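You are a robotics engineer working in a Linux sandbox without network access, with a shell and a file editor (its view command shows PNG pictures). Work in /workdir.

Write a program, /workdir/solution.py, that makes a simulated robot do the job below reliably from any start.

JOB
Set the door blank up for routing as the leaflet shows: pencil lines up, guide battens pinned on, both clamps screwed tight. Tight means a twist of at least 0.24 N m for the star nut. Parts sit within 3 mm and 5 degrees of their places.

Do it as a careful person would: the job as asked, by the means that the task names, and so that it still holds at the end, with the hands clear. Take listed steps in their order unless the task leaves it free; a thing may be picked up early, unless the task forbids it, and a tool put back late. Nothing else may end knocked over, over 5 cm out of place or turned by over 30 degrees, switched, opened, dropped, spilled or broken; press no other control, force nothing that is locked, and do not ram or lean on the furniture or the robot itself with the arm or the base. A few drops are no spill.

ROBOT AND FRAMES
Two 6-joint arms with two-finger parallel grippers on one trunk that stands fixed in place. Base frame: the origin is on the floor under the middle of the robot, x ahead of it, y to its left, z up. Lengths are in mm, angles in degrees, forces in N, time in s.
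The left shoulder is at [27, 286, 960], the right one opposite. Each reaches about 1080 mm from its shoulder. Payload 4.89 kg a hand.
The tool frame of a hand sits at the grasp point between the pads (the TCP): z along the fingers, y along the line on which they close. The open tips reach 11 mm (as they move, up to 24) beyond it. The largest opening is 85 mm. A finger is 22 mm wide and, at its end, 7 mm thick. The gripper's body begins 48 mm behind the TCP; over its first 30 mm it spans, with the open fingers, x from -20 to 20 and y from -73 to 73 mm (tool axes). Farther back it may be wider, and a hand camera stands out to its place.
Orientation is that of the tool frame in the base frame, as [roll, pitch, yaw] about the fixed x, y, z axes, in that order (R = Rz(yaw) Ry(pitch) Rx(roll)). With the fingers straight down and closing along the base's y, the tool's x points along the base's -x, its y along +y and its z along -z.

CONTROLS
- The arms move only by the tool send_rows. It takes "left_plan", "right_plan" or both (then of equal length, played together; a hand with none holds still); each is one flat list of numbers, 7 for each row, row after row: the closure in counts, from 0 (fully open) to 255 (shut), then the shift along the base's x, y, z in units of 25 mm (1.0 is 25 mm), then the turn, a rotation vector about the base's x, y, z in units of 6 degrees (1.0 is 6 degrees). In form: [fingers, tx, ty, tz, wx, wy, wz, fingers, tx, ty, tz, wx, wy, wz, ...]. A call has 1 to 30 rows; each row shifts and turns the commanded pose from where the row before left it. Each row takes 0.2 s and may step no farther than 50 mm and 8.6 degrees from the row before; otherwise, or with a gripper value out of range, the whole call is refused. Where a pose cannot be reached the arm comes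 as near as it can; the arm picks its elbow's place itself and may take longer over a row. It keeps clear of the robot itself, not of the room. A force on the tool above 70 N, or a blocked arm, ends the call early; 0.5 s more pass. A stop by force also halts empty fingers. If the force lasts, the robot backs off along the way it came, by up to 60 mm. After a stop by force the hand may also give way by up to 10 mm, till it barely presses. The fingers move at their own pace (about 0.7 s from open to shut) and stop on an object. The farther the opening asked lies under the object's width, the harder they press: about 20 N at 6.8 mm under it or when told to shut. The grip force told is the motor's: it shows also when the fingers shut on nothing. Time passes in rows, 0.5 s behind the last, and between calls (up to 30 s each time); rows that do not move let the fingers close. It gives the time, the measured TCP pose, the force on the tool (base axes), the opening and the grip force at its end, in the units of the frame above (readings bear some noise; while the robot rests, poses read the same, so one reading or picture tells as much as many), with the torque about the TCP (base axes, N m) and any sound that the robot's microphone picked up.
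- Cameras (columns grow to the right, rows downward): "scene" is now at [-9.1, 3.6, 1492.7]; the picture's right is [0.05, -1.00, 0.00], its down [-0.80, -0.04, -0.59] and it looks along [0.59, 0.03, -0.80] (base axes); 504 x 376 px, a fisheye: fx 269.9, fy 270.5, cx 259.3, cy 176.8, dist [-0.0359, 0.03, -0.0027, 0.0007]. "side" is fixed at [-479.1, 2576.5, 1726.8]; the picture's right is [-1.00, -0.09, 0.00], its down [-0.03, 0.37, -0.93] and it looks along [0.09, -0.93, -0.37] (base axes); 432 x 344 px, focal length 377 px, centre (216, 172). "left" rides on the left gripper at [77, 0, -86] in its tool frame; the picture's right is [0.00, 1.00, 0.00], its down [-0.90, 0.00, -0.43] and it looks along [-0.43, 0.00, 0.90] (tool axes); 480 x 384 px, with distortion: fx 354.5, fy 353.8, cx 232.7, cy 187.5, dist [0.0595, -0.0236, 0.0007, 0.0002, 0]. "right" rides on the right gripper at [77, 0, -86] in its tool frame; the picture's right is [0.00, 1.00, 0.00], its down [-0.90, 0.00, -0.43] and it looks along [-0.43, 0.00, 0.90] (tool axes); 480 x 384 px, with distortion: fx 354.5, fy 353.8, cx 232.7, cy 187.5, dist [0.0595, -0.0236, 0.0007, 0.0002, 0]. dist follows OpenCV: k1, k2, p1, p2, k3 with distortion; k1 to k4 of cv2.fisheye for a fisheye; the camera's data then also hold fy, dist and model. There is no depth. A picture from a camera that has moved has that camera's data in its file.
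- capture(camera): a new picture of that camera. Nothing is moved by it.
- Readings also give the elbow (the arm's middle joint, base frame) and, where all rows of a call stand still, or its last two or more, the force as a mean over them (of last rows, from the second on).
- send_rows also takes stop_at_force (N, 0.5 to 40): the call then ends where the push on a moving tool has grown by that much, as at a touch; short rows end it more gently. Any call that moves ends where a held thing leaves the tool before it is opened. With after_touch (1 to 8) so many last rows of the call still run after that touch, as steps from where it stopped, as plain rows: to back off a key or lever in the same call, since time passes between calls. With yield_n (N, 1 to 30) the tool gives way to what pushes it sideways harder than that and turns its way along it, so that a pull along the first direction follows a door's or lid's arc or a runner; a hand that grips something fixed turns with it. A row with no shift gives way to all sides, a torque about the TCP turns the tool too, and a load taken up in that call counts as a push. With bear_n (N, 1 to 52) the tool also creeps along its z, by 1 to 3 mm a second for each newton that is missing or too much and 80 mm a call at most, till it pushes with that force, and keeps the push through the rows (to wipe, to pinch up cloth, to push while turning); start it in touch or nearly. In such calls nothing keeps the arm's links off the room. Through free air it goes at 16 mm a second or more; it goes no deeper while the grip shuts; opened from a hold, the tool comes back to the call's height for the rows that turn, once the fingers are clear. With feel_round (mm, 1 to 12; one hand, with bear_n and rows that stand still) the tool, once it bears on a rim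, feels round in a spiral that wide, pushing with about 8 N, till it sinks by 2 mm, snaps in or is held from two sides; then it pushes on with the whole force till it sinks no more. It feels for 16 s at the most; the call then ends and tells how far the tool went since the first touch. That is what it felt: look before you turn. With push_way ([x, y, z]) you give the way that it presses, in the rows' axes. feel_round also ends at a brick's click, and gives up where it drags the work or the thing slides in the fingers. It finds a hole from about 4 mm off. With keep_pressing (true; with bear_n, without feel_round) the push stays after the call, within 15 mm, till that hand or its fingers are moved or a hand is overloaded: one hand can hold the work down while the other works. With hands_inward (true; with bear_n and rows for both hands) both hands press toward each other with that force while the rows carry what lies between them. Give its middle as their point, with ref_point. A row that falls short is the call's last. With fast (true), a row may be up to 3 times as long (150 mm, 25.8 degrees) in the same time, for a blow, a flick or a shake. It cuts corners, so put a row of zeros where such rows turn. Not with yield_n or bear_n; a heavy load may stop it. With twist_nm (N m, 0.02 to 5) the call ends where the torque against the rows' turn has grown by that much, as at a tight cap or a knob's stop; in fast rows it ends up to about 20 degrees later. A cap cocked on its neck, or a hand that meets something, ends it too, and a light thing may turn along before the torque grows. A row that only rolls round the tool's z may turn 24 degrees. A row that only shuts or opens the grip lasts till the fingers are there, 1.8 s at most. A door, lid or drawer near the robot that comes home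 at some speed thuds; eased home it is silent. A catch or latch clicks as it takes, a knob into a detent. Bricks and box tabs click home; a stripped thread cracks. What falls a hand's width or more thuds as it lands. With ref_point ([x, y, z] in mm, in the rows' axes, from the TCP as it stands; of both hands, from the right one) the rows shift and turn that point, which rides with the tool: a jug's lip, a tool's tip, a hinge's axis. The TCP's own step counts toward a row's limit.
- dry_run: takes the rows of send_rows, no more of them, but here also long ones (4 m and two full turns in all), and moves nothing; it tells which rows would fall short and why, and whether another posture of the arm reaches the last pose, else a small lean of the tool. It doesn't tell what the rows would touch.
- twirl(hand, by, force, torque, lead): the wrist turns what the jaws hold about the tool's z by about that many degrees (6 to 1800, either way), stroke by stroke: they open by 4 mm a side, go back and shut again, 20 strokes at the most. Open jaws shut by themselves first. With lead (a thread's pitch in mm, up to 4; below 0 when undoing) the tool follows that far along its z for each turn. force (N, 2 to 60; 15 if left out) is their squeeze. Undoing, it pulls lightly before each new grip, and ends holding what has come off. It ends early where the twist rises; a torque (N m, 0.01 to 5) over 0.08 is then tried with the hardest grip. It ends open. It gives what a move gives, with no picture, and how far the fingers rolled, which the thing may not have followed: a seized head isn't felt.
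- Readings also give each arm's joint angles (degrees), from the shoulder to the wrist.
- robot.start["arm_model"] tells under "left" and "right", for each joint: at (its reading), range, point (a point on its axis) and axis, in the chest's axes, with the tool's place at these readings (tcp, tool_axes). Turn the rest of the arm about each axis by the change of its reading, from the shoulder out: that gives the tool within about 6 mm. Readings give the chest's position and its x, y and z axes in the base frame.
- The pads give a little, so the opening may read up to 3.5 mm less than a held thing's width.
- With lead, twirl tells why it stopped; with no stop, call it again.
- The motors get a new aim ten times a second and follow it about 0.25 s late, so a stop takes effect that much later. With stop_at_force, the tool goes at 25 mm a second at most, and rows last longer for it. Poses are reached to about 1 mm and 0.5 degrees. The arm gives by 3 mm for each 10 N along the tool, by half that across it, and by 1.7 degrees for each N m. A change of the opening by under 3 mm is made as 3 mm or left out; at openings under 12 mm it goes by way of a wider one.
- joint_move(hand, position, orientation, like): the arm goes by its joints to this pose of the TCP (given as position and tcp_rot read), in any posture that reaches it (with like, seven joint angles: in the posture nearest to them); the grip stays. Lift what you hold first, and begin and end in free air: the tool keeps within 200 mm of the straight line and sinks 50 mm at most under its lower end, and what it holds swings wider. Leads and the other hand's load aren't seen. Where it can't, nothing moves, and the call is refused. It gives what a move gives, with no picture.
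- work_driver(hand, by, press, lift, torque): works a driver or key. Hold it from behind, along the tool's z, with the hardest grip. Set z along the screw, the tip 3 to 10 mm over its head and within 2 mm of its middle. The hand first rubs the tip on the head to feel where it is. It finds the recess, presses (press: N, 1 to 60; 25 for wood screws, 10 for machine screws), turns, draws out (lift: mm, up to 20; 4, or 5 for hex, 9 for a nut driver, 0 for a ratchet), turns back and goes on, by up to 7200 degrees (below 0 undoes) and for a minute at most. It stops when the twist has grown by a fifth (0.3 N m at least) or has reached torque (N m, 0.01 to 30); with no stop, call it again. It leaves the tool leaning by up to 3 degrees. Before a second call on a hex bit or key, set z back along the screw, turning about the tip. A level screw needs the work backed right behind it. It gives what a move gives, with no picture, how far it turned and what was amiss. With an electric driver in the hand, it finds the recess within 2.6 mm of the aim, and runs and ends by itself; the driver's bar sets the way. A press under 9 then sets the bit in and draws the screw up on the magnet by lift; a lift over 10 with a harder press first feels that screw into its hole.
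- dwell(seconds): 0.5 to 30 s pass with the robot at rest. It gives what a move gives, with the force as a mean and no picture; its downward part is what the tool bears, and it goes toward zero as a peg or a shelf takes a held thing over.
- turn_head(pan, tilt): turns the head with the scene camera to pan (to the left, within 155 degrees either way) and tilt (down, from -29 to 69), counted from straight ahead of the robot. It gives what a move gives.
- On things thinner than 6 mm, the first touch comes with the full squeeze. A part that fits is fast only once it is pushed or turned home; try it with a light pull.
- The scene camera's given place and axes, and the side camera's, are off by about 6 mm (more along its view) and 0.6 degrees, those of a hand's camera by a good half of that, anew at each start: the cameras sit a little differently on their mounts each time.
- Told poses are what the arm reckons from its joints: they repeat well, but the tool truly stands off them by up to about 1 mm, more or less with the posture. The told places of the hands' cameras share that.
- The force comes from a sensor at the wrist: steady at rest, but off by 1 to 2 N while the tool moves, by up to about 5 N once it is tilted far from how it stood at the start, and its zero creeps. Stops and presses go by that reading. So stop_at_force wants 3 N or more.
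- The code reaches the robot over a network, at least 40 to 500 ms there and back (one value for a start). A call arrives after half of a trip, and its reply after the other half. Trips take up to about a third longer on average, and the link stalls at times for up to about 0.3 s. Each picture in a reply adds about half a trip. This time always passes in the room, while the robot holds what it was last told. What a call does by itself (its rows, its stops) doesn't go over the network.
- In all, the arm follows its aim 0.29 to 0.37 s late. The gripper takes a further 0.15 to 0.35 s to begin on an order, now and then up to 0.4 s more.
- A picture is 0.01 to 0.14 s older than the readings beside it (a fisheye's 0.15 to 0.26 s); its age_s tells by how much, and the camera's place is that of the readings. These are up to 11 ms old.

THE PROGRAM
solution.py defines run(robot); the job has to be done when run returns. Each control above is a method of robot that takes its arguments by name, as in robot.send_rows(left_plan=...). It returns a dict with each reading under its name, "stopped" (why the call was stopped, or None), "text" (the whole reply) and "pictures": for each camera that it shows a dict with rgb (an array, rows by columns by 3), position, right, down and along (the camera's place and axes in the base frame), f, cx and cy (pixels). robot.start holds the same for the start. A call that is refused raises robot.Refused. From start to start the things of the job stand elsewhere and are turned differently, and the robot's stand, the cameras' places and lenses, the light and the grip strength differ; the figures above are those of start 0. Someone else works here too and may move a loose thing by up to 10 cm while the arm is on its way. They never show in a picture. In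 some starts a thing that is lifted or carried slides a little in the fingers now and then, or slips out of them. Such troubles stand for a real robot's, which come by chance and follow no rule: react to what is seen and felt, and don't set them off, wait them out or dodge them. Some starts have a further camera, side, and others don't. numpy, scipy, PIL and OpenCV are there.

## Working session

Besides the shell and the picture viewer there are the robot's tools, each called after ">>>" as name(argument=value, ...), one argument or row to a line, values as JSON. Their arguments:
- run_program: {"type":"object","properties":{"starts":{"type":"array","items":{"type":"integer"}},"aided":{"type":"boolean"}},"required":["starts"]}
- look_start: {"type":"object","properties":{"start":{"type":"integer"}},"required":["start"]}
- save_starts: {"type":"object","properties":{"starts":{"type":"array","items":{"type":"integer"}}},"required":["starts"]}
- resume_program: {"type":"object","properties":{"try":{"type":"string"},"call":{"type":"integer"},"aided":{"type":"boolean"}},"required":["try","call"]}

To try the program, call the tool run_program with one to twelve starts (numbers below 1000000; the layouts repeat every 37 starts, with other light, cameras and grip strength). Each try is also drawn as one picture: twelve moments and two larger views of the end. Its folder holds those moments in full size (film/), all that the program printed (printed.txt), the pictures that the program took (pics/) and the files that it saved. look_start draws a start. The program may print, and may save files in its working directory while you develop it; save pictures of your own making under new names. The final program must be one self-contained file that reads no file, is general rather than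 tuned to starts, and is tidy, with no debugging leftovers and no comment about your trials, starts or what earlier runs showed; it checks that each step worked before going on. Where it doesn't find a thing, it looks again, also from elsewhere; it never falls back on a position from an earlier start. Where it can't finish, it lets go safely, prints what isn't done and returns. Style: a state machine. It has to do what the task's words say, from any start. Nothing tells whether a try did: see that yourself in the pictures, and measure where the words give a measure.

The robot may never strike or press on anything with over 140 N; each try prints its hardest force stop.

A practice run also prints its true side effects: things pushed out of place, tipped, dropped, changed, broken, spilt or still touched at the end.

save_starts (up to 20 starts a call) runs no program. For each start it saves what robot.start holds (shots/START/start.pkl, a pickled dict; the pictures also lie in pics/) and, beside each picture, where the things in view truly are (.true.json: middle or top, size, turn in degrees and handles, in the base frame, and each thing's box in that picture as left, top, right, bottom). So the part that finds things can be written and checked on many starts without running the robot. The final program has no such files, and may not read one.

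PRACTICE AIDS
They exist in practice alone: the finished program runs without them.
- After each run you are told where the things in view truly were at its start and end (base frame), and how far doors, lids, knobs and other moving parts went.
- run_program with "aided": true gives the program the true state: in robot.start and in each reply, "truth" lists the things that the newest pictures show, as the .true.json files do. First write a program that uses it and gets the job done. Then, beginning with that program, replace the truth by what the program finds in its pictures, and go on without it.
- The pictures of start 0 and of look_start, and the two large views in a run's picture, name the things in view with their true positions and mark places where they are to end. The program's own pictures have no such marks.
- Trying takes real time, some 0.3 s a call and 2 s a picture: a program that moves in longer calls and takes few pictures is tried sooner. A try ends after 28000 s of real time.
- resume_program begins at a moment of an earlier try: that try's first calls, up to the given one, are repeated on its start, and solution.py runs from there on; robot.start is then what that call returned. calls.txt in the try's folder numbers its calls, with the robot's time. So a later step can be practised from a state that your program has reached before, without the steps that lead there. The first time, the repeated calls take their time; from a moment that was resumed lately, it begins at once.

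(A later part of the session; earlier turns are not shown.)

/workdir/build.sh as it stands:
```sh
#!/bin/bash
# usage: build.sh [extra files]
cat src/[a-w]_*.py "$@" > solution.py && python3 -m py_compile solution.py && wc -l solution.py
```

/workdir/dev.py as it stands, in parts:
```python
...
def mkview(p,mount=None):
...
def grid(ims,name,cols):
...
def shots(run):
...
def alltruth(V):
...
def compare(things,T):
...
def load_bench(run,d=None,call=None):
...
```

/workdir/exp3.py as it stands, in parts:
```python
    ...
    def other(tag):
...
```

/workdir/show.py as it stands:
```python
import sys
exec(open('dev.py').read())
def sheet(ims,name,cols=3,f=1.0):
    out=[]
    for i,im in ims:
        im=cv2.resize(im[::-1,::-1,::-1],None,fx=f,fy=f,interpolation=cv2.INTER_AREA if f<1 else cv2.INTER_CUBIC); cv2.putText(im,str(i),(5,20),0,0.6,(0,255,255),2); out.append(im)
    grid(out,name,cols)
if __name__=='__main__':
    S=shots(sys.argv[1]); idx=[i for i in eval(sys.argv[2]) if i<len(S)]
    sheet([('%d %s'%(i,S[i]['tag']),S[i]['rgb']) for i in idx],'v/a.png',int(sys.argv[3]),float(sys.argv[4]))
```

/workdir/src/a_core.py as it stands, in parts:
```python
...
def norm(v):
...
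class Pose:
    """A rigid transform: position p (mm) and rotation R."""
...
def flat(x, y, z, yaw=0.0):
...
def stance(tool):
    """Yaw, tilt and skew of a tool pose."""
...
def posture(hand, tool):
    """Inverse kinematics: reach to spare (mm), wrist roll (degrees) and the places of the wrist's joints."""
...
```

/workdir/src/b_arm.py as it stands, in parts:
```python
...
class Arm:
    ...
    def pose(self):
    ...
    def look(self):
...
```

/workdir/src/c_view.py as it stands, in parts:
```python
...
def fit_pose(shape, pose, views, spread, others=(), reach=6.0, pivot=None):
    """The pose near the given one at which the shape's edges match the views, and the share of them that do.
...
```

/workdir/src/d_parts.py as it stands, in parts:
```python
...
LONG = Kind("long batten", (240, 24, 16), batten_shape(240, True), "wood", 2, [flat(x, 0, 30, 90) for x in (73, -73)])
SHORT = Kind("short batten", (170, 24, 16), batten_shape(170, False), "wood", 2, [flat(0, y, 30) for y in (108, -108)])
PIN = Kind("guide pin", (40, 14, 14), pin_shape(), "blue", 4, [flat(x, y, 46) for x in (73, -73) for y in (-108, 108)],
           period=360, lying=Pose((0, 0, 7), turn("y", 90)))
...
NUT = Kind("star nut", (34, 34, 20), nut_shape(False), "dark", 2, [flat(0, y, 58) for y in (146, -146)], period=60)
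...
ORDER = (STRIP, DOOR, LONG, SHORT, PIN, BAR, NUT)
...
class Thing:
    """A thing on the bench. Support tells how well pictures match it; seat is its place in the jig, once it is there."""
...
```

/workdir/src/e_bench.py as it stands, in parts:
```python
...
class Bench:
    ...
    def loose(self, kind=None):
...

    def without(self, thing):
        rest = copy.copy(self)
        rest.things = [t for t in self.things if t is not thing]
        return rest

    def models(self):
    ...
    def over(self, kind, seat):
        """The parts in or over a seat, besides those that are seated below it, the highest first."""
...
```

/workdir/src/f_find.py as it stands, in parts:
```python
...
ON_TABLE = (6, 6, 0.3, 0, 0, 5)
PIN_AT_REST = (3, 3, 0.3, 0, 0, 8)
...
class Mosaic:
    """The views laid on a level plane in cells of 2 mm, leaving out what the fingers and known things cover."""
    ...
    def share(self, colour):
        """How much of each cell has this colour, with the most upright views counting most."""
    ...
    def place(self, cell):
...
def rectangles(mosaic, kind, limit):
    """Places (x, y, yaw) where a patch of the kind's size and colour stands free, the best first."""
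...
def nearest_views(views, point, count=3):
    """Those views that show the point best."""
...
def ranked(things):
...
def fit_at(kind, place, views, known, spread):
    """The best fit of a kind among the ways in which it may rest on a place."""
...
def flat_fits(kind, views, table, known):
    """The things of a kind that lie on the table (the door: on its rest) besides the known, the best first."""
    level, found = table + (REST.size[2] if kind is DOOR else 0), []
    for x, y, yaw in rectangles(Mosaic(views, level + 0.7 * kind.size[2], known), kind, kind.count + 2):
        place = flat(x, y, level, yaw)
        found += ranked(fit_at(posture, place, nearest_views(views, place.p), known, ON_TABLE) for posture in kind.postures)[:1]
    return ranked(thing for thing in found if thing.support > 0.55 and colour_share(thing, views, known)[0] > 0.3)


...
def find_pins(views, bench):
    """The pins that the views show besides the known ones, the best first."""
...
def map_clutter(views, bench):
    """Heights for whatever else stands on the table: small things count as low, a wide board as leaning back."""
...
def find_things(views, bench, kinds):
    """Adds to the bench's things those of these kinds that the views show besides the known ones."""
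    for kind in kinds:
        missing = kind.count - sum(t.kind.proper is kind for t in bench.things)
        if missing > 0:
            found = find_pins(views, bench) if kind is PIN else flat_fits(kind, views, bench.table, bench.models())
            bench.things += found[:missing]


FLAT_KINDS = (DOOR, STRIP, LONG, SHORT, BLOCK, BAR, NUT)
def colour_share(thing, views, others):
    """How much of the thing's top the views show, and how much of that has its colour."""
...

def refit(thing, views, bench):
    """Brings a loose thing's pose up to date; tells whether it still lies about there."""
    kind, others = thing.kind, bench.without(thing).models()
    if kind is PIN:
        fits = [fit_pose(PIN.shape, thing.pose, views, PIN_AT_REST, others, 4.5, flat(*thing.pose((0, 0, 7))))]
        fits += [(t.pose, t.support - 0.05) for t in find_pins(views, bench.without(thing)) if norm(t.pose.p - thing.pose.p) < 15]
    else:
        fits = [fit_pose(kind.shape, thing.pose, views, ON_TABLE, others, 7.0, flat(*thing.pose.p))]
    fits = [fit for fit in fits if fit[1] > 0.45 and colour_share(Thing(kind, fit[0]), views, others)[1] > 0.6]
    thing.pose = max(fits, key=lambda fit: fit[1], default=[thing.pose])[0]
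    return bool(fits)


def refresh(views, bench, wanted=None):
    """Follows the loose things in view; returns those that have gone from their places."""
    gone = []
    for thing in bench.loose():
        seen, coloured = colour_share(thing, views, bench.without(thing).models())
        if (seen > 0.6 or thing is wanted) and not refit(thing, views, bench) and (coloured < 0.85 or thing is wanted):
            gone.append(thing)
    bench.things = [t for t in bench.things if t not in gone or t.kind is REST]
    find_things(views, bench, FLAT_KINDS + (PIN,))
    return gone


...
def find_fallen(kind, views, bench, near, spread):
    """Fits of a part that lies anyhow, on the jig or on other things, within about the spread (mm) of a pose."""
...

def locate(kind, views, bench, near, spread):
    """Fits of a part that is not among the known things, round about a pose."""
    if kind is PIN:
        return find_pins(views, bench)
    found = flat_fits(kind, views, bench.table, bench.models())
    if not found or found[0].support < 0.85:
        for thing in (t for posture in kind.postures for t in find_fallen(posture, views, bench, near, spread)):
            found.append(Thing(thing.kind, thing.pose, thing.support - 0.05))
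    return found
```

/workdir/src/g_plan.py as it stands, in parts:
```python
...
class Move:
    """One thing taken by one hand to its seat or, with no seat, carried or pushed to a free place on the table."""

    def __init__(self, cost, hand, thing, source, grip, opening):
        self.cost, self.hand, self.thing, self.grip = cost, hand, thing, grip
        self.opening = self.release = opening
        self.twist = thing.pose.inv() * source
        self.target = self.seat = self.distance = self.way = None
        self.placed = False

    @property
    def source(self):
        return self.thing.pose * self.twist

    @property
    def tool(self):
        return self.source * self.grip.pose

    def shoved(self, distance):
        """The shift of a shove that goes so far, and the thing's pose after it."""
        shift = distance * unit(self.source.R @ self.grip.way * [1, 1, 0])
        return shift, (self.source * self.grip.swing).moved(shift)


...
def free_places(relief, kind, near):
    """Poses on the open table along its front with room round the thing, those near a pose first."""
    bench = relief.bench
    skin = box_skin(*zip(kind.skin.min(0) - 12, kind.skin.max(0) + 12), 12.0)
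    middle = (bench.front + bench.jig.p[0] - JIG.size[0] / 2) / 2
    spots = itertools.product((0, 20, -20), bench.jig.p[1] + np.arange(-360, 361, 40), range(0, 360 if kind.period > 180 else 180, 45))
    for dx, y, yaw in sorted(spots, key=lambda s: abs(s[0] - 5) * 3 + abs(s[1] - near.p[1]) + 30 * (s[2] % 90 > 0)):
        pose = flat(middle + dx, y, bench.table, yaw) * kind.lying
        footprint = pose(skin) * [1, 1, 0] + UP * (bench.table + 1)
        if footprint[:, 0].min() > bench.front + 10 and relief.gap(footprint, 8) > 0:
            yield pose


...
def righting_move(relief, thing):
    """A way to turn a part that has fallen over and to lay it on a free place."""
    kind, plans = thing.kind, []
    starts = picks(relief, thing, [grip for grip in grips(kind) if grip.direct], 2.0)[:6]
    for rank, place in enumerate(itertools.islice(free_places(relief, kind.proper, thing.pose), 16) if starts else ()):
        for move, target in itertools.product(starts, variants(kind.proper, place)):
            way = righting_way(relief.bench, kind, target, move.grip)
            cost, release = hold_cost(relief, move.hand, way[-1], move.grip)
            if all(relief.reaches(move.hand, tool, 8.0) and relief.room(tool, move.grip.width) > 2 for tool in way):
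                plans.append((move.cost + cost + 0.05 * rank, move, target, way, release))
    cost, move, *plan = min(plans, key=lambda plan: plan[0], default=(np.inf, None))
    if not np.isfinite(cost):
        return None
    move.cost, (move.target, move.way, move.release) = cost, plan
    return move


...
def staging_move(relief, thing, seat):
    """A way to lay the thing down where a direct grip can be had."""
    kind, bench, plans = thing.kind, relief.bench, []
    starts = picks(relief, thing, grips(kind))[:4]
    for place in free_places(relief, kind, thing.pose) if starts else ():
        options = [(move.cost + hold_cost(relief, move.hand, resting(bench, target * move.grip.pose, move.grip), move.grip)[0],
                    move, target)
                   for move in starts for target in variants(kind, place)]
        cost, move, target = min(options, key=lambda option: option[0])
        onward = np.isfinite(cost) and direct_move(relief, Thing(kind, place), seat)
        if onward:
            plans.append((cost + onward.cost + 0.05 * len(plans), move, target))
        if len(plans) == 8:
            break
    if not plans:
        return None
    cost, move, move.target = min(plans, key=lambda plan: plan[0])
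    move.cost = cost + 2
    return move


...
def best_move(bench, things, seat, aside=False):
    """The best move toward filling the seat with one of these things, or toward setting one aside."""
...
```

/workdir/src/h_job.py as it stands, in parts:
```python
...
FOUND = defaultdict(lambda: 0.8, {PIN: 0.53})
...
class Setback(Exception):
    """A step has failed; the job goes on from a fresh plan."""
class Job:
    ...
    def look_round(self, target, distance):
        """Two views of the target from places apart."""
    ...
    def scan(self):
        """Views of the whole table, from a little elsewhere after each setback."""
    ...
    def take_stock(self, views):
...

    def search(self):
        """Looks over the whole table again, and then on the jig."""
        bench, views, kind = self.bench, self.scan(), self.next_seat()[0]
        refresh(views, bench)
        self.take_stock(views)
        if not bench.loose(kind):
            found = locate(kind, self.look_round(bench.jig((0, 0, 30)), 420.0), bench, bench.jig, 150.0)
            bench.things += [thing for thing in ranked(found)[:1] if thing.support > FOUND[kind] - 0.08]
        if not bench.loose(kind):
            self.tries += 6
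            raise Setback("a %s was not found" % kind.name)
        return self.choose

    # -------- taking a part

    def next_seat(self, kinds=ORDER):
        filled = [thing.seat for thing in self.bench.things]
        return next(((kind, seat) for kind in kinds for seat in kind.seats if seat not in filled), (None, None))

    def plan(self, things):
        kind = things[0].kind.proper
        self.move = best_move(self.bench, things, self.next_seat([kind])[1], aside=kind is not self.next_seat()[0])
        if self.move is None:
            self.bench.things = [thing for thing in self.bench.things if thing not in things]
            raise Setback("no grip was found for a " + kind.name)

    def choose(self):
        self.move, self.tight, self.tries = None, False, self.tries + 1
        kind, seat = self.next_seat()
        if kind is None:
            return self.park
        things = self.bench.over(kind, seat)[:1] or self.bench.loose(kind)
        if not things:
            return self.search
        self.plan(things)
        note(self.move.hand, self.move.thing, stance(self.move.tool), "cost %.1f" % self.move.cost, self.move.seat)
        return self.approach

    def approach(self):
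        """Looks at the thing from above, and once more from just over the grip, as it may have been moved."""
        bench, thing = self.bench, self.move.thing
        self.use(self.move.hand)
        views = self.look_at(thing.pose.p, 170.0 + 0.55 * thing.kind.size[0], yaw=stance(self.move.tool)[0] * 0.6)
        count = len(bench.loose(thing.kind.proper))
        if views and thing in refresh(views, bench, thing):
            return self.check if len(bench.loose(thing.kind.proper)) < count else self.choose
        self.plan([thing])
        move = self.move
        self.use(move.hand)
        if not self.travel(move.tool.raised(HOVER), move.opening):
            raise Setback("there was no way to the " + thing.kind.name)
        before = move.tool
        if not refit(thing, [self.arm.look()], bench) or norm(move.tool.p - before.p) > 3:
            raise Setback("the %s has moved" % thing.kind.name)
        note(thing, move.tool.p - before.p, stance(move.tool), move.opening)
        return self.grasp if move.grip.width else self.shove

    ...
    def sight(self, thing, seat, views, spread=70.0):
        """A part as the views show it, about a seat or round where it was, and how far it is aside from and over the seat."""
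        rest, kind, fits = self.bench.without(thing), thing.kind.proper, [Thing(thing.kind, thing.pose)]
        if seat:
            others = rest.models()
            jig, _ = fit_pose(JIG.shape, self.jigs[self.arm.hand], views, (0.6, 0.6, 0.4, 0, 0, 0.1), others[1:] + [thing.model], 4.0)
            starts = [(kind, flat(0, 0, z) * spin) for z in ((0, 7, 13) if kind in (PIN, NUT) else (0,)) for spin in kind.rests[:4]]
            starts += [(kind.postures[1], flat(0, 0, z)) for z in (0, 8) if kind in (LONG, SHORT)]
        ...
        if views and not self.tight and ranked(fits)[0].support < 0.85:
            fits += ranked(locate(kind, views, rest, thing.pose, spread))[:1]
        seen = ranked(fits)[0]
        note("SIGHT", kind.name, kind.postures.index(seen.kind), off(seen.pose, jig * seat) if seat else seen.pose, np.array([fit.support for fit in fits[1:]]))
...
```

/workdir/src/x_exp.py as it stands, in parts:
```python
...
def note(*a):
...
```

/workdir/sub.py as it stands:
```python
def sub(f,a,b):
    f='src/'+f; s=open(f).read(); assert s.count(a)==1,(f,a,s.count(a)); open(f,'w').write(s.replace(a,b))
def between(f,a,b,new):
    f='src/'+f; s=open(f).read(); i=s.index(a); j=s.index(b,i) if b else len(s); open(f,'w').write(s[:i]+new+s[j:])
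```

```bash
cd /workdir && cat > e1.py <<'E'
exec(open('sub.py').read())
sub('g_plan.py','''    """Poses on the open table along its front with room round the thing, those near a pose first."""''',
 '''    """Poses on the open table with room round the thing, those along its front and near a pose first."""''')
sub('g_plan.py','''    spots = itertools.product((0, 20, -20), bench.jig.p[1] + np.arange(-360, 361, 40), range(0, 360 if kind.period > 180 else 180, 45))
''','''    spots = itertools.product((0, 20, -20, 90, 160, 230), bench.jig.p[1] + np.arange(-400, 401, 40),
                              range(0, max(kind.period, 180), 45))
''')
sub('g_plan.py',"    for place in free_places(relief, kind, thing.pose) if starts else ():","    for place in itertools.islice(free_places(relief, kind, thing.pose), 150 if starts else 0):")
sub('g_plan.py',"itertools.islice(free_places(relief, kind.proper, thing.pose), 16) if starts else ()):","itertools.islice(free_places(relief, kind.proper, thing.pose), 24 if starts else 0)):")
between('f_find.py','def refit(','def refresh(','''def refit(thing, views, bench):
    """Brings a loose thing's pose and posture up to date; tells whether it still lies about there."""
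    kind, rest = thing.kind, bench.without(thing)
    others = rest.models()
    if kind is PIN:
        fits = [Thing(PIN, *fit_pose(PIN.shape, thing.pose, views, PIN_AT_REST, others, 4.5, flat(*thing.pose((0, 0, 7)))))]
        fits += [pin.doubted(0.05) for pin in find_pins(views, rest) if norm(pin.pose.p - thing.pose.p) < 15]
    else:
        fit = lambda posture, pose: Thing(posture, *fit_pose(posture.shape, pose, views, ON_TABLE, others, 7.0, flat(*pose.p)))
        fits = [fit(kind, thing.pose)]
        if fits[0].support < 0.85:
            fits += [fit(other, thing.pose * spin).doubted(0.2) for other in kind.proper.postures for spin in other.rests[:4]
                     if other is not kind]
    fits = [fit for fit in ranked(fits) if fit.support > (0.45 if fit.kind is kind else 0.68)
            and colour_share(fit, views, others)[1] > 0.6]
    if fits:
        thing.kind, thing.pose = fits[0].kind, fits[0].pose
    return bool(fits)


''')
sub('d_parts.py','''    @property
    def model(self):''','''    def doubted(self, amount):
        return Thing(self.kind, self.pose, self.support - amount)

    @property
    def model(self):''')
between('f_find.py','def locate(',None,'''def locate(postures, views, bench, near, spread):
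    """Fits of a part that is not among the known things and lies in one of these postures, round about a pose."""
    if postures[0] is PIN:
        return find_pins(views, bench)
    found = flat_fits(postures[0], views, bench.table, bench.models())
    if not found or found[0].support < 0.85:
        found += [thing.doubted(0.05) for posture in postures for thing in find_fallen(posture, views, bench, near, spread)]
    return ranked(found)
''')
between('h_job.py','    def search(self):','    # -------- taking a part','''    def search(self):
        """Looks over the whole table again, and on the jig for the parts that are still missing."""
        bench, views = self.bench, self.scan()
        refresh(views, bench)
        self.take_stock(views)
        missing = [kind for kind in ORDER if bench.missing(kind) > 0]
        views = self.look_round(bench.jig((0, 0, 30)), 420.0) if missing else []
        for kind in missing if views else ():
            found = locate(kind.postures, views, bench, bench.jig, 150.0)
            bench.things += [thing for thing in found[:1] if thing.support > FOUND[kind] - 0.08]
        kind = self.next_seat()[0]
        if not bench.loose(kind):
            self.tries += 6
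            raise Setback("a %s was not found" % kind.name)
        return self.choose

''')
sub('e_bench.py','''    def without(self, thing):''','''    def missing(self, kind):
        return kind.count - sum(t.kind.proper is kind for t in self.things)

    def without(self, thing):''')
sub('f_find.py','''        missing = kind.count - sum(t.kind.proper is kind for t in bench.things)
''','''        missing = bench.missing(kind)
''')
between('h_job.py','    def plan(self, things):','    def approach(self):','''    def plan(self, things):
        """Plans a move for one of these things; where there is none, they have to be looked for anew."""
        kind = things[0].kind.proper
        self.move = best_move(self.bench, things, self.next_seat([kind])[1], aside=kind is not self.next_seat()[0])
        if self.move is None:
            note("NO GRIP")
            self.bench.things = [thing for thing in self.bench.things if thing not in things]
            self.tries, self.trouble = self.tries + 3, "no grip was found for a " + kind.name
        return self.move is not None

    def choose(self):
        self.move, self.tight, self.tries = None, False, self.tries + 1
        kind, seat = self.next_seat()
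        if kind is None:
            return self.park
        things = self.bench.over(kind, seat)[:1] or self.bench.loose(kind)
        if not things or not self.plan(things):
            return self.search
        note(self.move.hand, self.move.thing, KNAME[self.move.thing.kind].count("*"), stance(self.move.tool), "cost %.1f" % self.move.cost, self.move.seat)
        return self.approach

''')
sub('h_job.py','''        self.plan([thing])
        move = self.move
''','''        if not self.plan([thing]):
            return self.search
        move = self.move
''')
sub('h_job.py','''        before = move.tool
        if not refit(thing, [self.arm.look()], bench) or norm(move.tool.p - before.p) > 3:
''','''        kind, before = thing.kind, move.tool
        if not refit(thing, [self.arm.look()], bench) or thing.kind is not kind or norm(move.tool.p - before.p) > 3:
''')
between('h_job.py','            starts = [(kind, flat(0, 0, z) * spin)','        seen = ranked(fits)[0]','''            starts = [flat(0, 0, z) * spin for z in ((0, 7, 13) if kind in (PIN, NUT) else (0,)) for spin in kind.rests[:4]]
            freedom = (2, 2, 2, 1, 1, 8) if kind is NUT else (2, 2, 2, 0.7, 1.5, 1)
            fits += [Thing(kind, *fit_pose(kind.shape, jig * seat * start, views, freedom, others)) for start in starts]
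        if views and not self.tight and ranked(fits)[0].support < 0.85:
            fits += locate([kind] if thing.seat else kind.postures, views, rest, thing.pose, spread)[:1]
''')
E
python3 e1.py && python3 mkresume.py 018_start2:224:short 018_start7:140:long 018_start4:188 '018_start10:233:short!' 018_start10:597:star && ./build.sh src/x_exp.py src/y_resume.py
```

```text
runs/018_start2 224 489.7
runs/018_start7 140 238.2
runs/018_start4 188 373.6
runs/018_start10 233 474.2
runs/018_start10 597 1370.0
2155 solution.py
```

```bash
cd /workdir && cat > e1.py <<'E'
exec(open('sub.py').read())
sub('f_find.py',".doubted(0.2) for other",".doubted(0.15) for other")
sub('f_find.py',"else 0.68)","else 0.73)")
sub('f_find.py','''        found += ranked(fit_at(posture, place, nearest_views(views, place.p), known, ON_TABLE) for posture in kind.postures)[:1]
''','''        fits = [fit_at(posture, place, nearest_views(views, place.p), known, ON_TABLE) for posture in kind.postures]
        found.append(max(fits, key=lambda fit: fit.support + 0.1 * (fit.kind is kind)))
''')
E
python3 e1.py && ./build.sh src/x_exp.py src/y_resume.py
cat > t42.py <<'E'
exec(open('dev.py').read())
import sys,time
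for R in sorted(glob.glob('runs/014_*')+glob.glob('runs/018_*')):
    try: S=shots(R); b=load_bench(R,call=min(pickle.loads(zlib.decompress(open(R+'/snaps.pkl','rb').read()))[0]))
    except Exception as e: continue
    d=[s for s in S if s['tag']=='approach'][0]['job']
    V=[mkview(s,Pose(*d['mounts'][s['cam']])) for s in S if s['tag']=='survey'][:8]
    b.things=[]; b.clutter*=0; b.backdrop[:]=False; t0=time.time()
    for kinds in (FLAT_KINDS,(PIN,)):
        find_things(V,b,kinds); map_clutter(V,b)
    print(R[5:],'%.0fs'%(time.time()-t0),len(b.things),[(t.kind.name,round(t.support,2)) for t in b.things if t.kind is not t.kind.proper or t.kind is NUT and t.pose.lean>10],compare(b.things,alltruth(V)),flush=True)
E
time python3 t42.py 2>&1 | cut -c1-300
```

```text
2156 solution.py
014_start11 17s 16 [] []
014_start33 15s 16 [] []
014_start40 15s 16 [] ['off guide pin [1.2 1.5 0.8]', 'off guide pin [-0.7  1.4  0.8]']
014_start42 15s 16 [] ['off short guide batten [-0.6  1.7 -0.3]', 'off clamp bar [-0.9  1.2 -0.4]', 'off long guide batten [-0.7  1.6  0.2]', 'off short guide batten [-0.8  2.  -0.2]', 'off clamp bar [-1.   2.  -0.5]', 'off star nut [-0.7  1.5 -0.2]']
014_start49 14s 16 [] []
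014_start54 15s 16 [] ['off guide pin [1.5 0.3 0.6]']
014_start59 14s 16 [] []
014_start6 15s 16 [] []
014_start61 17s 15 [] ['MISS clamp bar [719.0, -414.0, 746.0]']
014_start66 14s 16 [] ['off door blank [-0.9 -1.   1.2]']
018_start10 15s 16 [] []
018_start15 16s 16 [] ['off guide pin [1.2 1.7 0.4]', 'off star nut [0.9 1.4 0.9]']
018_start2 15s 16 [] []
018_start4 15s 16 [] []
018_start7 16s 16 [] ['off guide pin [ 1.8 -1.9  0.8]', 'off guide pin [1.4 0.1 0.8]']
018_start8 14s 16 [] ['off door blank [-1.  -0.3  1.4]']
018_start9 15s 16 [] ['off guide pin [-1.9 -1.2  0.2]']
real	4m44.473s
user	4m26.819s
sys	0m9.899s
```

>>> resume_program(
  try="018_start7",
  call=140,
  aided=true,
)

```text
start 7: the program ran to its end; ended at 361 s after 54 calls; force stops 0; side effects: none; picture: runs/021_start7/film.png
truly, at the start (base frame, mm): door blank middle [850.0, 301.0, 768.0], turned 13.0 degrees; guide pin middle [733.0, 164.0, 747.0], turned 134.0 degrees; guide pin middle [603.0, 270.0, 747.0], turned 159.0 degrees; guide pin middle [685.0, 445.0, 747.0], turned -73.0 degrees; guide pin middle [857.0, 209.0, 747.0], turned 55.0 degrees; backing strip middle [656.0, 102.0, 749.0], turned -86.0 degrees; long guide batten middle [880.0, -278.0, 748.0], turned -178.0 degrees; short guide batten middle [973.0, -403.0, 748.0], turned -88.0 degrees; clamp bar middle [654.0, -394.0, 746.0], turned -1.0 degrees; backing strip middle [642.0, -170.0, 749.0], turned -91.0 degrees; long guide batten middle [833.0, -326.0, 748.0], turned -1.0 degrees; short guide batten middle [957.0, -534.0, 748.0], turned -12.0 degrees; clamp bar middle [748.0, -408.0, 746.0], turned -70.0 degrees; star nut middle [619.0, -476.0, 750.0], turned 19.0 degrees; star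 nut middle [781.0, -571.0, 750.0], turned 9.0 degrees; guide pin block middle [670.0, 315.0, 751.0], turned -90.0 degrees
truly, at the end (base frame, mm): door blank middle [840.0, -40.0, 779.0], turned 90.0 degrees; guide pin middle [733.0, 164.0, 747.0], turned 134.0 degrees; guide pin middle [857.0, 209.0, 747.0], turned 55.0 degrees; backing strip middle [897.0, -41.0, 764.0], turned -90.0 degrees; long guide batten middle [914.0, -40.0, 793.0], turned -90.0 degrees; short guide batten middle [973.0, -403.0, 748.0], turned -88.0 degrees; clamp bar middle [654.0, -394.0, 746.0], turned -1.0 degrees; backing strip middle [783.0, -40.0, 764.0], turned -90.0 degrees; long guide batten middle [871.0, -53.0, 793.0], turned 87.0 degrees; short guide batten middle [957.0, -534.0, 748.0], turned -12.0 degrees; clamp bar middle [748.0, -408.0, 746.0], turned -70.0 degrees; star nut middle [619.0, -476.0, 750.0], turned 19.0 degrees; guide pin block middle [670.0, 315.0, 751.0], turned -90.0 degrees
truly, parts that move: green box right inner wall turns from 90 (shut) to 0 (open) degrees: 0 at the start, 0 to 0 on the way, 0 at the end
Not done: 1 x long batten
Not done: 2 x short batten
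Not done: 4 x guide pin
Not done: 2 x clamp bar
Not done: 2 x star nut
seated 4 calls 194 real 224 [] caught 1
```

>>> resume_program(
  try="018_start10",
  call=233,
  aided=true,
)

```text
start 10: the program ran to its end; ended at 773 s after 113 calls; force stops 0; side effects: none; picture: runs/022_start10/film.png
truly, at the start (base frame, mm): door blank middle [850.0, 275.0, 768.0], turned 0.0 degrees; guide pin middle [824.0, 408.0, 747.0], turned -170.0 degrees; guide pin middle [956.0, 162.0, 747.0], turned 154.0 degrees; guide pin middle [598.0, 89.0, 747.0], turned 57.0 degrees; guide pin middle [658.0, 425.0, 747.0], turned -115.0 degrees; backing strip middle [670.0, 95.0, 749.0], turned -90.0 degrees; long guide batten middle [837.0, -277.0, 748.0], turned -4.0 degrees; short guide batten middle [696.0, -488.0, 748.0], turned -177.0 degrees; clamp bar middle [898.0, -539.0, 746.0], turned 99.0 degrees; backing strip middle [652.0, -179.0, 749.0], turned -94.0 degrees; long guide batten middle [799.0, -336.0, 748.0], turned 0.0 degrees; short guide batten middle [977.0, -416.0, 748.0], turned -63.0 degrees; clamp bar middle [749.0, -424.0, 746.0], turned -101.0 degrees; star nut middle [633.0, -489.0, 750.0], turned -59.0 degrees; star nut middle [815.0, -467.0, 750.0], turned 155.0 degrees; guide pin block middle [670.0, 315.0, 751.0], turned -90.0 degrees
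truly, at the end (base frame, mm): door blank middle [840.0, -40.0, 779.0], turned 90.0 degrees; guide pin middle [956.0, 162.0, 747.0], turned 154.0 degrees; guide pin middle [598.0, 89.0, 747.0], turned 57.0 degrees; backing strip middle [783.0, -40.0, 764.0], turned -90.0 degrees; long guide batten middle [766.0, -40.0, 793.0], turned 90.0 degrees; short guide batten middle [840.0, -147.0, 793.0], turned -90.0 degrees; clamp bar middle [898.0, -539.0, 746.0], turned 99.0 degrees; backing strip middle [896.0, -40.0, 764.0], turned -90.0 degrees; long guide batten middle [913.0, -40.0, 793.0], turned 90.0 degrees; short guide batten middle [840.0, 68.0, 793.0], turned -90.0 degrees; clamp bar middle [749.0, -424.0, 746.0], turned -101.0 degrees; star nut middle [633.0, -489.0, 750.0], turned -59.0 degrees; star nut middle [815.0, -467.0, 750.0], turned 155.0 degrees; guide pin block middle [670.0, 315.0, 751.0], turned -90.0 degrees
Not done: 4 x guide pin
Not done: 2 x clamp bar
Not done: 2 x star nut
seated 7 calls 346 real 438 ['a short batten was not found;', 'a short batten was not found;'] caught 0
```

>>> resume_program(
  try="018_start10",
  call=597,
  aided=true,
)

```text
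start 10: the program ran to its end; ended at 1473 s after 52 calls; force stops 0; side effects: none; picture: runs/023_start10/film.png
truly, at the start (base frame, mm): door blank middle [850.0, 275.0, 768.0], turned 0.0 degrees; guide pin middle [824.0, 408.0, 747.0], turned -170.0 degrees; guide pin middle [956.0, 162.0, 747.0], turned 154.0 degrees; guide pin middle [598.0, 89.0, 747.0], turned 57.0 degrees; guide pin middle [658.0, 425.0, 747.0], turned -115.0 degrees; backing strip middle [670.0, 95.0, 749.0], turned -90.0 degrees; long guide batten middle [837.0, -277.0, 748.0], turned -4.0 degrees; short guide batten middle [696.0, -488.0, 748.0], turned -177.0 degrees; clamp bar middle [898.0, -539.0, 746.0], turned 99.0 degrees; backing strip middle [652.0, -179.0, 749.0], turned -94.0 degrees; long guide batten middle [799.0, -336.0, 748.0], turned 0.0 degrees; short guide batten middle [977.0, -416.0, 748.0], turned -63.0 degrees; clamp bar middle [749.0, -424.0, 746.0], turned -101.0 degrees; star nut middle [633.0, -489.0, 750.0], turned -59.0 degrees; star nut middle [815.0, -467.0, 750.0], turned 155.0 degrees; guide pin block middle [670.0, 315.0, 751.0], turned -90.0 degrees
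truly, at the end (base frame, mm): door blank middle [840.0, -40.0, 779.0], turned 90.0 degrees; guide pin middle [913.0, 68.0, 795.0], turned 136.0 degrees; guide pin middle [885.0, 208.0, 747.0], turned -62.0 degrees; guide pin middle [913.0, -148.0, 793.0], turned 74.0 degrees; guide pin middle [747.0, 337.0, 747.0], turned 103.0 degrees; backing strip middle [783.0, -40.0, 764.0], turned -90.0 degrees; long guide batten middle [766.0, -41.0, 793.0], turned 90.0 degrees; short guide batten middle [761.0, -301.0, 752.0], turned -145.0 degrees; clamp bar middle [880.0, -272.0, 746.0], turned 168.0 degrees; backing strip middle [896.0, -40.0, 764.0], turned -90.0 degrees; long guide batten middle [913.0, -40.0, 793.0], turned 90.0 degrees; short guide batten middle [840.0, 67.0, 793.0], turned -90.0 degrees; clamp bar middle [839.0, 107.0, 807.0], turned -90.0 degrees; star nut middle [632.0, -492.0, 753.0], turned -55.0 degrees; star nut middle [840.0, -186.0, 823.0], turned 103.0 degrees; guide pin block middle [670.0, 315.0, 751.0], turned -90.0 degrees
truly, parts that move: green box right inner wall turns from 90 (shut) to 0 (open) degrees: 0 at the start, 0 to 0 on the way, 0 at the end; green box right wall top turns from 90 (shut) to 0 (open) degrees: 0 at the start, 0 to 0 on the way, 0 at the end
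seated 15 calls 649 real 295 [] caught 0
```

>>> resume_program(
  try="018_start4",
  call=188,
  aided=true,
)

```text
start 4: the program ran to its end; ended at 738 s after 131 calls; force stops 0; side effects: none; picture: runs/024_start4/film.png
truly, at the start (base frame, mm): door blank middle [966.0, 344.0, 768.0], turned 3.0 degrees; guide pin middle [805.0, 250.0, 747.0], turned -66.0 degrees; guide pin middle [655.0, 409.0, 747.0], turned 20.0 degrees; guide pin middle [690.0, 241.0, 747.0], turned -145.0 degrees; backing strip middle [649.0, 143.0, 749.0], turned -89.0 degrees; long guide batten middle [862.0, -247.0, 748.0], turned 2.0 degrees; short guide batten middle [907.0, -346.0, 748.0], turned -91.0 degrees; clamp bar middle [782.0, -460.0, 746.0], turned -23.0 degrees; backing strip middle [666.0, -148.0, 749.0], turned -89.0 degrees; long guide batten middle [773.0, -298.0, 748.0], turned 1.0 degrees; short guide batten middle [951.0, -404.0, 748.0], turned -82.0 degrees; clamp bar middle [977.0, -492.0, 746.0], turned 115.0 degrees; star nut middle [699.0, -369.0, 750.0], turned 60.0 degrees; star nut middle [669.0, -496.0, 750.0], turned -23.0 degrees; guide pin block middle [767.0, 338.0, 751.0], turned -67.0 degrees
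truly, at the end (base frame, mm): door blank middle [840.0, 9.0, 779.0], turned -90.0 degrees; backing strip middle [897.0, 9.0, 764.0], turned -90.0 degrees; long guide batten middle [766.0, 9.0, 793.0], turned 90.0 degrees; short guide batten middle [907.0, -346.0, 748.0], turned -91.0 degrees; clamp bar middle [782.0, -460.0, 746.0], turned -23.0 degrees; backing strip middle [783.0, 9.0, 764.0], turned -90.0 degrees; long guide batten middle [914.0, 9.0, 793.0], turned 90.0 degrees; short guide batten middle [951.0, -404.0, 748.0], turned -82.0 degrees; clamp bar middle [977.0, -492.0, 746.0], turned 115.0 degrees; star nut middle [699.0, -369.0, 750.0], turned 60.0 degrees; star nut middle [669.0, -496.0, 750.0], turned -23.0 degrees
Not done: 2 x short batten
Not done: 4 x guide pin
Not done: 2 x clamp bar
Not done: 2 x star nut
seated 5 calls 319 real 553 ['a long batten was not found;'] caught 0
```

```bash
cd /workdir && for r in 021_start7 022_start10 023_start10 024_start4; do echo == $r; cut -c1-900 runs/$r/log.txt; echo; done
```

```text
== 021_start7

[choose@141] [search] #0; #1; #2; #3; #4; #5; #6; #7; 740.81 -661.00 596.00 16; #8; #9; 
[choose@162] right long batten at (880.3, -278.4, 740.3; yaw 2.17, lean 0.00) 0 [2.17 15. 0. ] cost 5.4 (73.0, 0.0, 30.0; yaw 90.00, lean 0.00); [approach] #10; #11; long batten at (879.8, -278.2, 740.1; yaw 2.18, lean 0.00) [-0.34 0.02 0.01] [2.18 8. 0. ] 42.00; [grasp] at [0.2 -0.3 -0.2][-0.4 0.08 0.37]; width 24.00 [-0.6 -0.2 0.1]; [carry] #12; in hand [0.1 -0. 0.7][0.28 -0.28 -0.11] 0.93; [seat] #13; in hand [-1.2 0.6 6. ][3.37 0.11 0.67] 0.94; jig [-0.3 0. -0. ][0. 0. 0.07] 0.95; 0.50 False [0.4 -0.2 8.1][0.07 0.1 -0.15] [-0.3 1.2 -1.2]; felt None [0.2 -0.4 0.9][0.17 0.2 0.06] [-0.8 -0.4 4.7]; 0.50 True [0.1 -0.4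 0.9][0.17 0.1 0.05] [1.1 -0.5 4.9]; #14; in hand [-0.6 0.5 5.1][4.24 0.07 0.44] 0.96; miss [-0.61 -0.15 -2.9 ] [1.51 2.65 14.81]; CAUGHT; #15; in hand [0.9 -0.9 -4.7][-2.33 -0.01 -0.48] 0.94; jig [0.2 0.2 -0. ][0. 0. 0.02] 0.93; 0.50 True [0. -0.5 0.2][0.18 0.07 0.26] [-0.5
[choose@193] [park] [report]

== 022_start10

[choose@234] [search] #0; #1; #2; #3; #4; #5; #6; #7; 740.56 -659.00 596.00 16; #8; #9; SETBACK a short batten was not found; [recover] 
[choose@256] [search] #10; #11; #12; #13; #14; #15; #16; #17; 740.56 -659.00 596.00 16; #18; #19; SETBACK a short batten was not found; [recover] 
[choose@280] [search] #20; #21; #22; #23; #24; #25; #26; #27; 740.56 -659.00 596.00 16; #28; #29; 
[choose@302] right short batten at (759.9, -299.1, 740.6; yaw 124.50, lean 0.00) 2 [-55.5 -0. 0. ] cost 1.8 None; [approach] #30; #31; short batten at (761.0, -300.7, 740.1; yaw 124.52, lean 0.00) [0.3 0.37 -0.38] [-55.48 -0. 0. ] 34.00; [grasp] at [0.7 -0.2 0.3][-0.11 -0.2 -0.12]; width 16.00 [0.3 -0.2 1.1]; [turn_over] turned True [0.1 -0.8 -0. ][0. 0.1 -0. ] [-1.6 -0.4 1.4] 16.00; [check] #32; #33; SIGHT short batten 0 (674.1, -320.4, 740.0; yaw 90.08, lean 0.00) [0.98]; 
[choose@321] right short batten at (674.1, -320.4, 740.0; yaw 90.08, lean 0.00) 0 [-89.92 -0. 0. ] cost 0.7 (0.0, -108.0, 30.0; yaw 0.00, lean 0.00); [approach] #34; #35; short batten at (674.3, -320.4, 739.6; yaw 90.06, lean 0.00) [0.04 0.1 -0.11] [-89.94 -0. 0. ] 42.00; [grasp] at [0.1 -0.2 -0.5][-0.1 0.2 -0.16]; width 23.90 [-0.3 -0.4 0.4]; [carry] #36; in hand [0. -0.2 -0.1][-0.14 0.04 0.11] 0.90; [seat] #37; in hand [-0. -0. 0.1][0.06 0.13 -0.12] 0.99; jig [-0.1 0.3 -0.1][0. 0. 0.09] 0.95; 6 True [0.5 0.3 0. ][-0.18 0.19 0.12] [0.4 0.2 0.2]; 0 True [-0.2 -0.1 -0.1][0.22 -0.01 -0.08] [0.2 -1. -0.2]; #38;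 in hand [-0.2 0.1 -0.5][0.01 0.46 0.05] 1.00; miss [-0.12 0.63 -2.19] [0.06 0.96 -0.7 ]; [release] [check] #39; #40; SIGHT short batten 0 [-0.3 1.2 -0.8][-0.37 -0.14 -0.05] [0.99]; SIGHT long batten 0 [-0.1 0.8 1.2][-0.06 1.25 -0.06] [0.91]; 
[choose@345] [park] [report]

== 023_start10

[choose@598] [search] #0; #1; #2; #3; #4; #5; #6; #7; 740.56 -659.00 596.00 17; 
[choose@616] right star nut at (812.1, -471.2, 746.9; yaw 105.20, lean 47.00) 0 [50.45 -46.07 -10.55] cost 0.1 (0.0, -146.0, 58.0; yaw 0.00, lean 0.00); [approach] #8; #9; star nut at (812.4, -470.7, 746.9; yaw 104.44, lean 47.00) [0.17 0.49 -0. ] [49.7 -46.07 -10.55] 52.80; [grasp] at [0.1 -0.1 0.4][0.2 -0.03 0.4 ]; width 34.40 [-0.5 -1.2 2.6]; [carry] #10; in hand [-0.8 0.2 0.1][-0.01 0.08 0.19] 0.23; [seat] #11; in hand [0.4 -0.2 -1.1][0.25 0.3 -0.07] 0.35; jig [0.2 0.3 -0.3][0. 0. -0.] 0.88; 10 True [-0.1 0.2 -0. ][0. 0.3 -0.08] [0.1 -1.1 0.3]; #12; in hand [0.2 0.3 0. ][-0.2 -0.38 0.5 ] 0.34; miss [-0.32 0.15 -0.17] [-0.16 0.24 0.1 ]; [release] [screw] None [0.44 -1.34 5.61]; None [0.84 0.26 3.91]; the twist at the wrist rose to the torque asked for [0.24 -0.54 4.21]; [check] #13; #14; SIGHT star nut 0 [0. -0.7 0. ][-2.54 1.32 42.81] [0.8 0.2 0.83 0.87 0.66 0.25 0.82 0.88 0.39 0.23 
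[choose@648] [park] [report]

== 024_start4

[choose@189] [search] #0; #1; #2; #3; #4; #5; #6; #7; 740.42 -611.00 596.00 16; #8; #9; SETBACK a long batten was not found; [recover] 
[choose@211] [search] #10; #11; #12; #13; #14; #15; #16; #17; 740.42 -611.00 596.00 16; #18; #19; 
[choose@234] left long batten at (830.0, -119.6, 782.2; yaw 29.83, lean 20.99) 1 [-174.97 -61.35 -31.99] cost 5.1 None; [approach] #20; #21; long batten at (829.9, -119.7, 782.0; yaw 29.76, lean 20.99) [0.27 0.26 -0.22] [-175.04 -61.35 -31.99] 30.00; [grasp] at [0.5 -0.2 1.2][0.09 0.16 -0.08]; width 24.00 [-0.7 -3.1 -1.4]; [turn_over] turned False [-50.8 23.1 0.8][93.87 0.58 -61.99] [-0.3 -2.5 -0.9] 24.80; [check] #22; #23; SIGHT long batten 1 (666.3, -109.9, 740.4; yaw -90.00, lean 0.00) []; #24; #25; SIGHT long batten 1 (690.9, 69.9, 771.0; yaw 26.49, lean 32.62) [0.91]; 
[choose@260] right long batten at (690.9, 69.9, 771.0; yaw 26.49, lean 32.62) 1 [26.49 15.72 28.96] cost 2.5 None; [approach] #26; #27; long batten at (691.2, 70.1, 771.7; yaw 26.45, lean 32.62) [1.06 0.68 0.47] [26.45 15.72 28.96] 42.00; [grasp] at [-0.5 -0.1 0.3][-0.32 0.08 0.28]; width 24.00 [0. 1. 0.2]; [lay_down] 
[choose@274] left long batten at (666.0, 49.9, 740.4; yaw 90.00, lean 0.00) 1 [90. -50. -0.] cost 0.4 None; [approach] #28; #29; long batten at (667.2, 49.5, 739.8; yaw 89.80, lean 0.00) [0.46 0.41 -0.4 ] [89.8 -50. -0. ] 42.00; [grasp] at [0.3 0.3 -0.1][-0.3 -0.38 -0.03]; width 24.00 [2.2 0.6 -1.6]; [turn_over] turned True [0.4 -0.1 0.4][-0.2 -0.27 0.03] [1.4 -0.1 -0.5] 24.00; [check] #30; #31; SIGHT long batten 0 (666.2, 44.7, 739.9; yaw 90.00, lean 0.00) [0.98]; 
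[choose@295] right long batten at (666.2, 44.7, 739.9; yaw 90.00, lean 0.00) 0 [90. -0. 0.] cost 0.6 (-73.0, 0.0, 30.0; yaw 90.00, lean 0.00); [approach] #32; #33; long batten at (665.7, 44.2, 739.7; yaw 89.91, lean 0.00) [0.03 -0.89 -0.32] [89.91 -0. 0. ] 42.00; [grasp] at [0.5 -0.3 -0.3][-0.1 -0. 0.19]; width 24.00 [-0.3 0.4 0.6]; [carry] #34; in hand [0.1 0.5 0.1][0.01 -0.16 -0.08] 0.85; [seat] #35; in hand [-0.1 0.1 0.5][0.22 0.46 0.05] 0.84; jig [0.1 -0.2 -0.1][0. 0. 0.04] 0.89; 0.50 True [0.3 0.3 0.2][-0.07 -0. 0.05] [0.2 0.3 0.2]; #36; in hand [0.1 0.1 0.2][0.27 -0.04 0.01] 0.81; miss [-0.27 0.74 0. ] [-0.2 0.79 1.05]; [release] [check] #37; #38; SIGHT long batten 0 [-0.5 -0.2 -0.2][-0.03 -0.42 0.02] [0.97]; SIGHT long batten 0 [0.9 -0.5 -0.7][0.15 -0.19 0.05] [0.99]; 
[choose@318] [park] [report]
```

```bash
cd /workdir && cat > t41.py <<'E'
exec(open('dev.py').read())
R='runs/024_start4'; S=shots(R)
b=load_bench(R,S[21]['job']); t=[t for t in b.loose(LONG)][0]
m=best_move(b,[t],LONG.seats[1]); print(m.hand,m.target)
for w in m.way: print(w.p.round(),stance(w).round(),np.round(posture(m.hand,w)[:2]))
R='runs/022_start10'; S=shots(R)
b=load_bench(R,S[8]['job']); V=[mkview(s) for s in S[:8]]
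mo=Mosaic(V,b.table+11,b.models()); print(rectangles(mo,SHORT,4))
im=(mo.share('wood')*255).astype(np.uint8)[::-1,::-1]
ims=[cv2.cvtColor(cv2.resize(im,None,fx=1.2,fy=1.2),8)]+[cv2.resize(v.rgb.astype(np.uint8)[::-1,::-1,::-1],None,fx=1.2,fy=1.2) for v in V[:2]]
R='runs/021_start7'; S=shots(R)
ims+=[cv2.resize(mkview(S[8]).rgb.astype(np.uint8)[::-1,::-1,::-1],None,fx=1.2,fy=1.2)]
grid(ims,'v/a.png',2)
E
python3 t41.py
```

```text
left (666.3, -109.9, 740.4; yaw -90.00, lean 0.00)
[ 666. -162.  965.] [-90.  60.   0.] [199. -53.]
[ 666. -127.  937.] [-90.  60.   0.] [222. -57.]
[666. -94. 918.] [-90.  60.   0.] [242. -61.]
[666. -66. 895.] [-90.  56.   0.] [254. -66.]
[666. -44. 868.] [-90.  48.   0.] [256. -70.]
[666. -28. 837.] [-90.  41.   0.] [255. -72.]
[666. -17. 804.] [-90.  33.   0.] [249. -72.]
[666. -13. 768.] [-90.  25.   0.] [238. -71.]
[(np.float64(1032.9188711573881), np.float64(-665.4317927668897), np.float64(179.41176470588238)), (np.float64(1103.0915402171058), np.float64(-684.0389813338481), np.float64(150.0)), (np.float64(574.2356949840726), np.float64(-569.0043799565668), np.float64(105.88235294117648)), (np.float64(1113.7969731804817), np.float64(792.4953240377308), np.float64(55.88235294117648))]
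```

View /workdir/v/a.png

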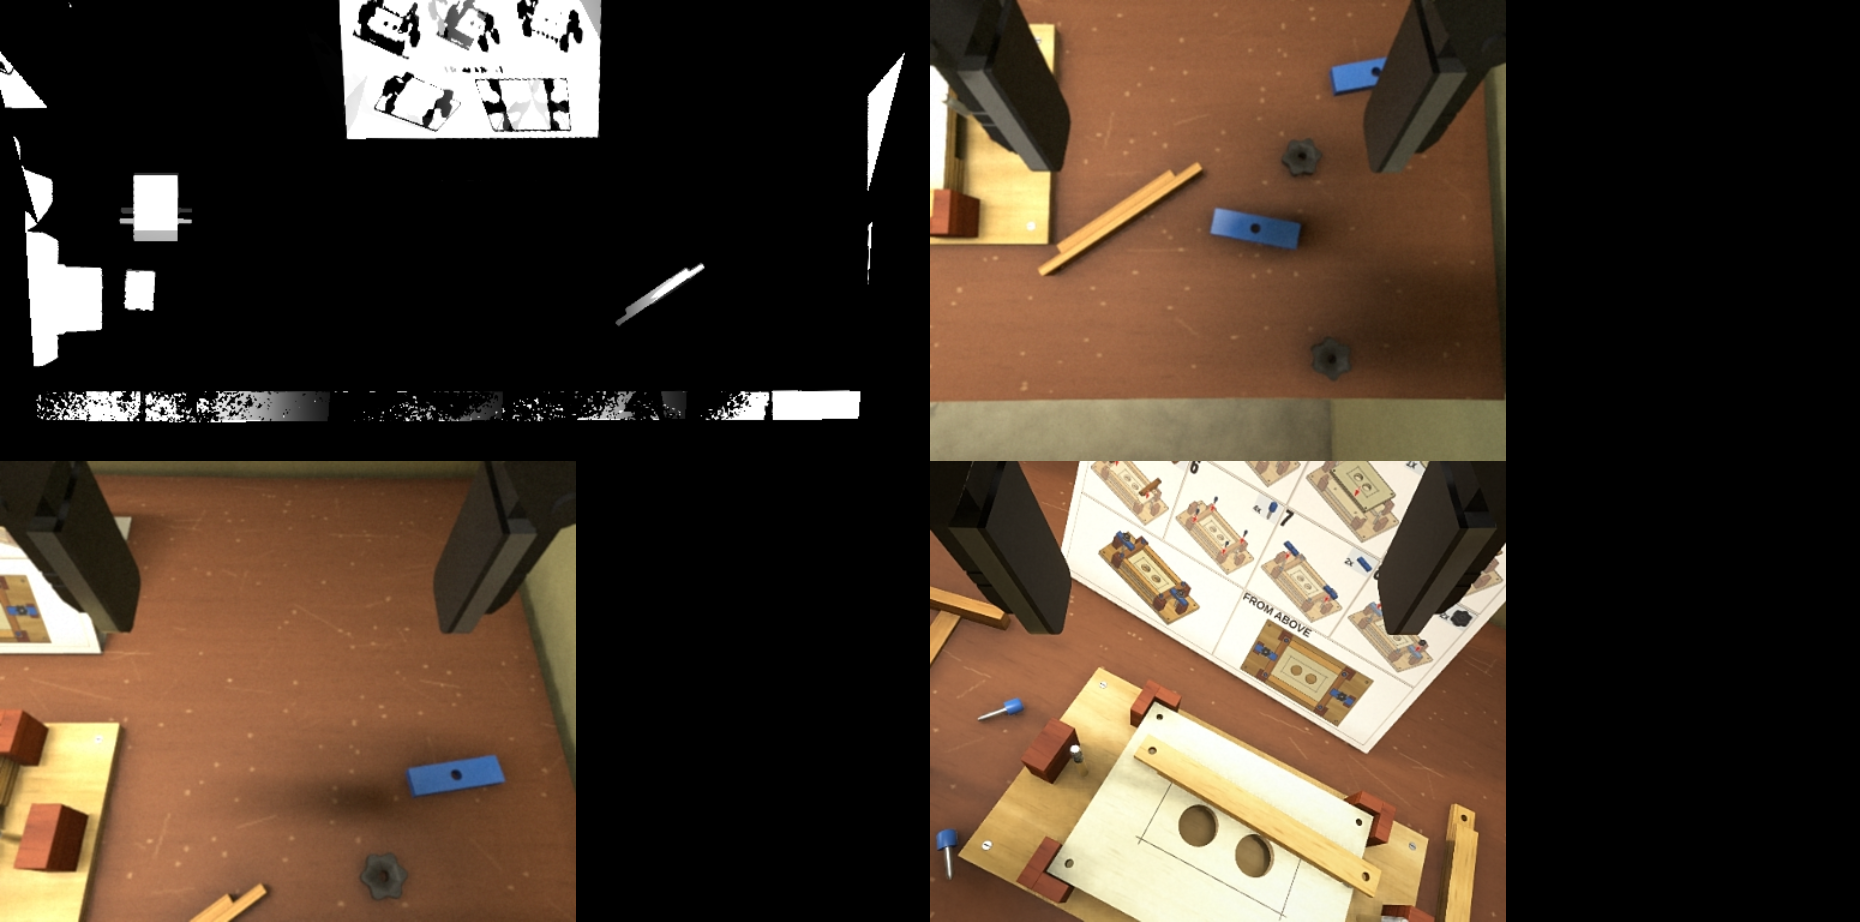

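```bash
cd /workdir && sed -n 236,256p runs/024_start4/calls.txt; python3 show.py runs/024_start4 'range(20,26)' 3 0.9
```

```text
236 520.4 s send_rows
237 520.5 s capture
238 522.6 s send_rows
239 527.0 s send_rows
240 527.2 s capture
241 528.5 s send_rows
242 530.4 s send_rows
243 532.2 s send_rows
244 533.9 s send_rows
245 538.6 s send_rows
246 539.6 s send_rows
247 540.8 s send_rows
248 548.0 s send_rows
249 549.6 s send_rows
250 551.3 s send_rows
251 552.9 s send_rows
252 559.9 s send_rows
253 566.0 s send_rows
254 566.2 s capture
255 568.1 s send_rows
256 568.2 s capture
```

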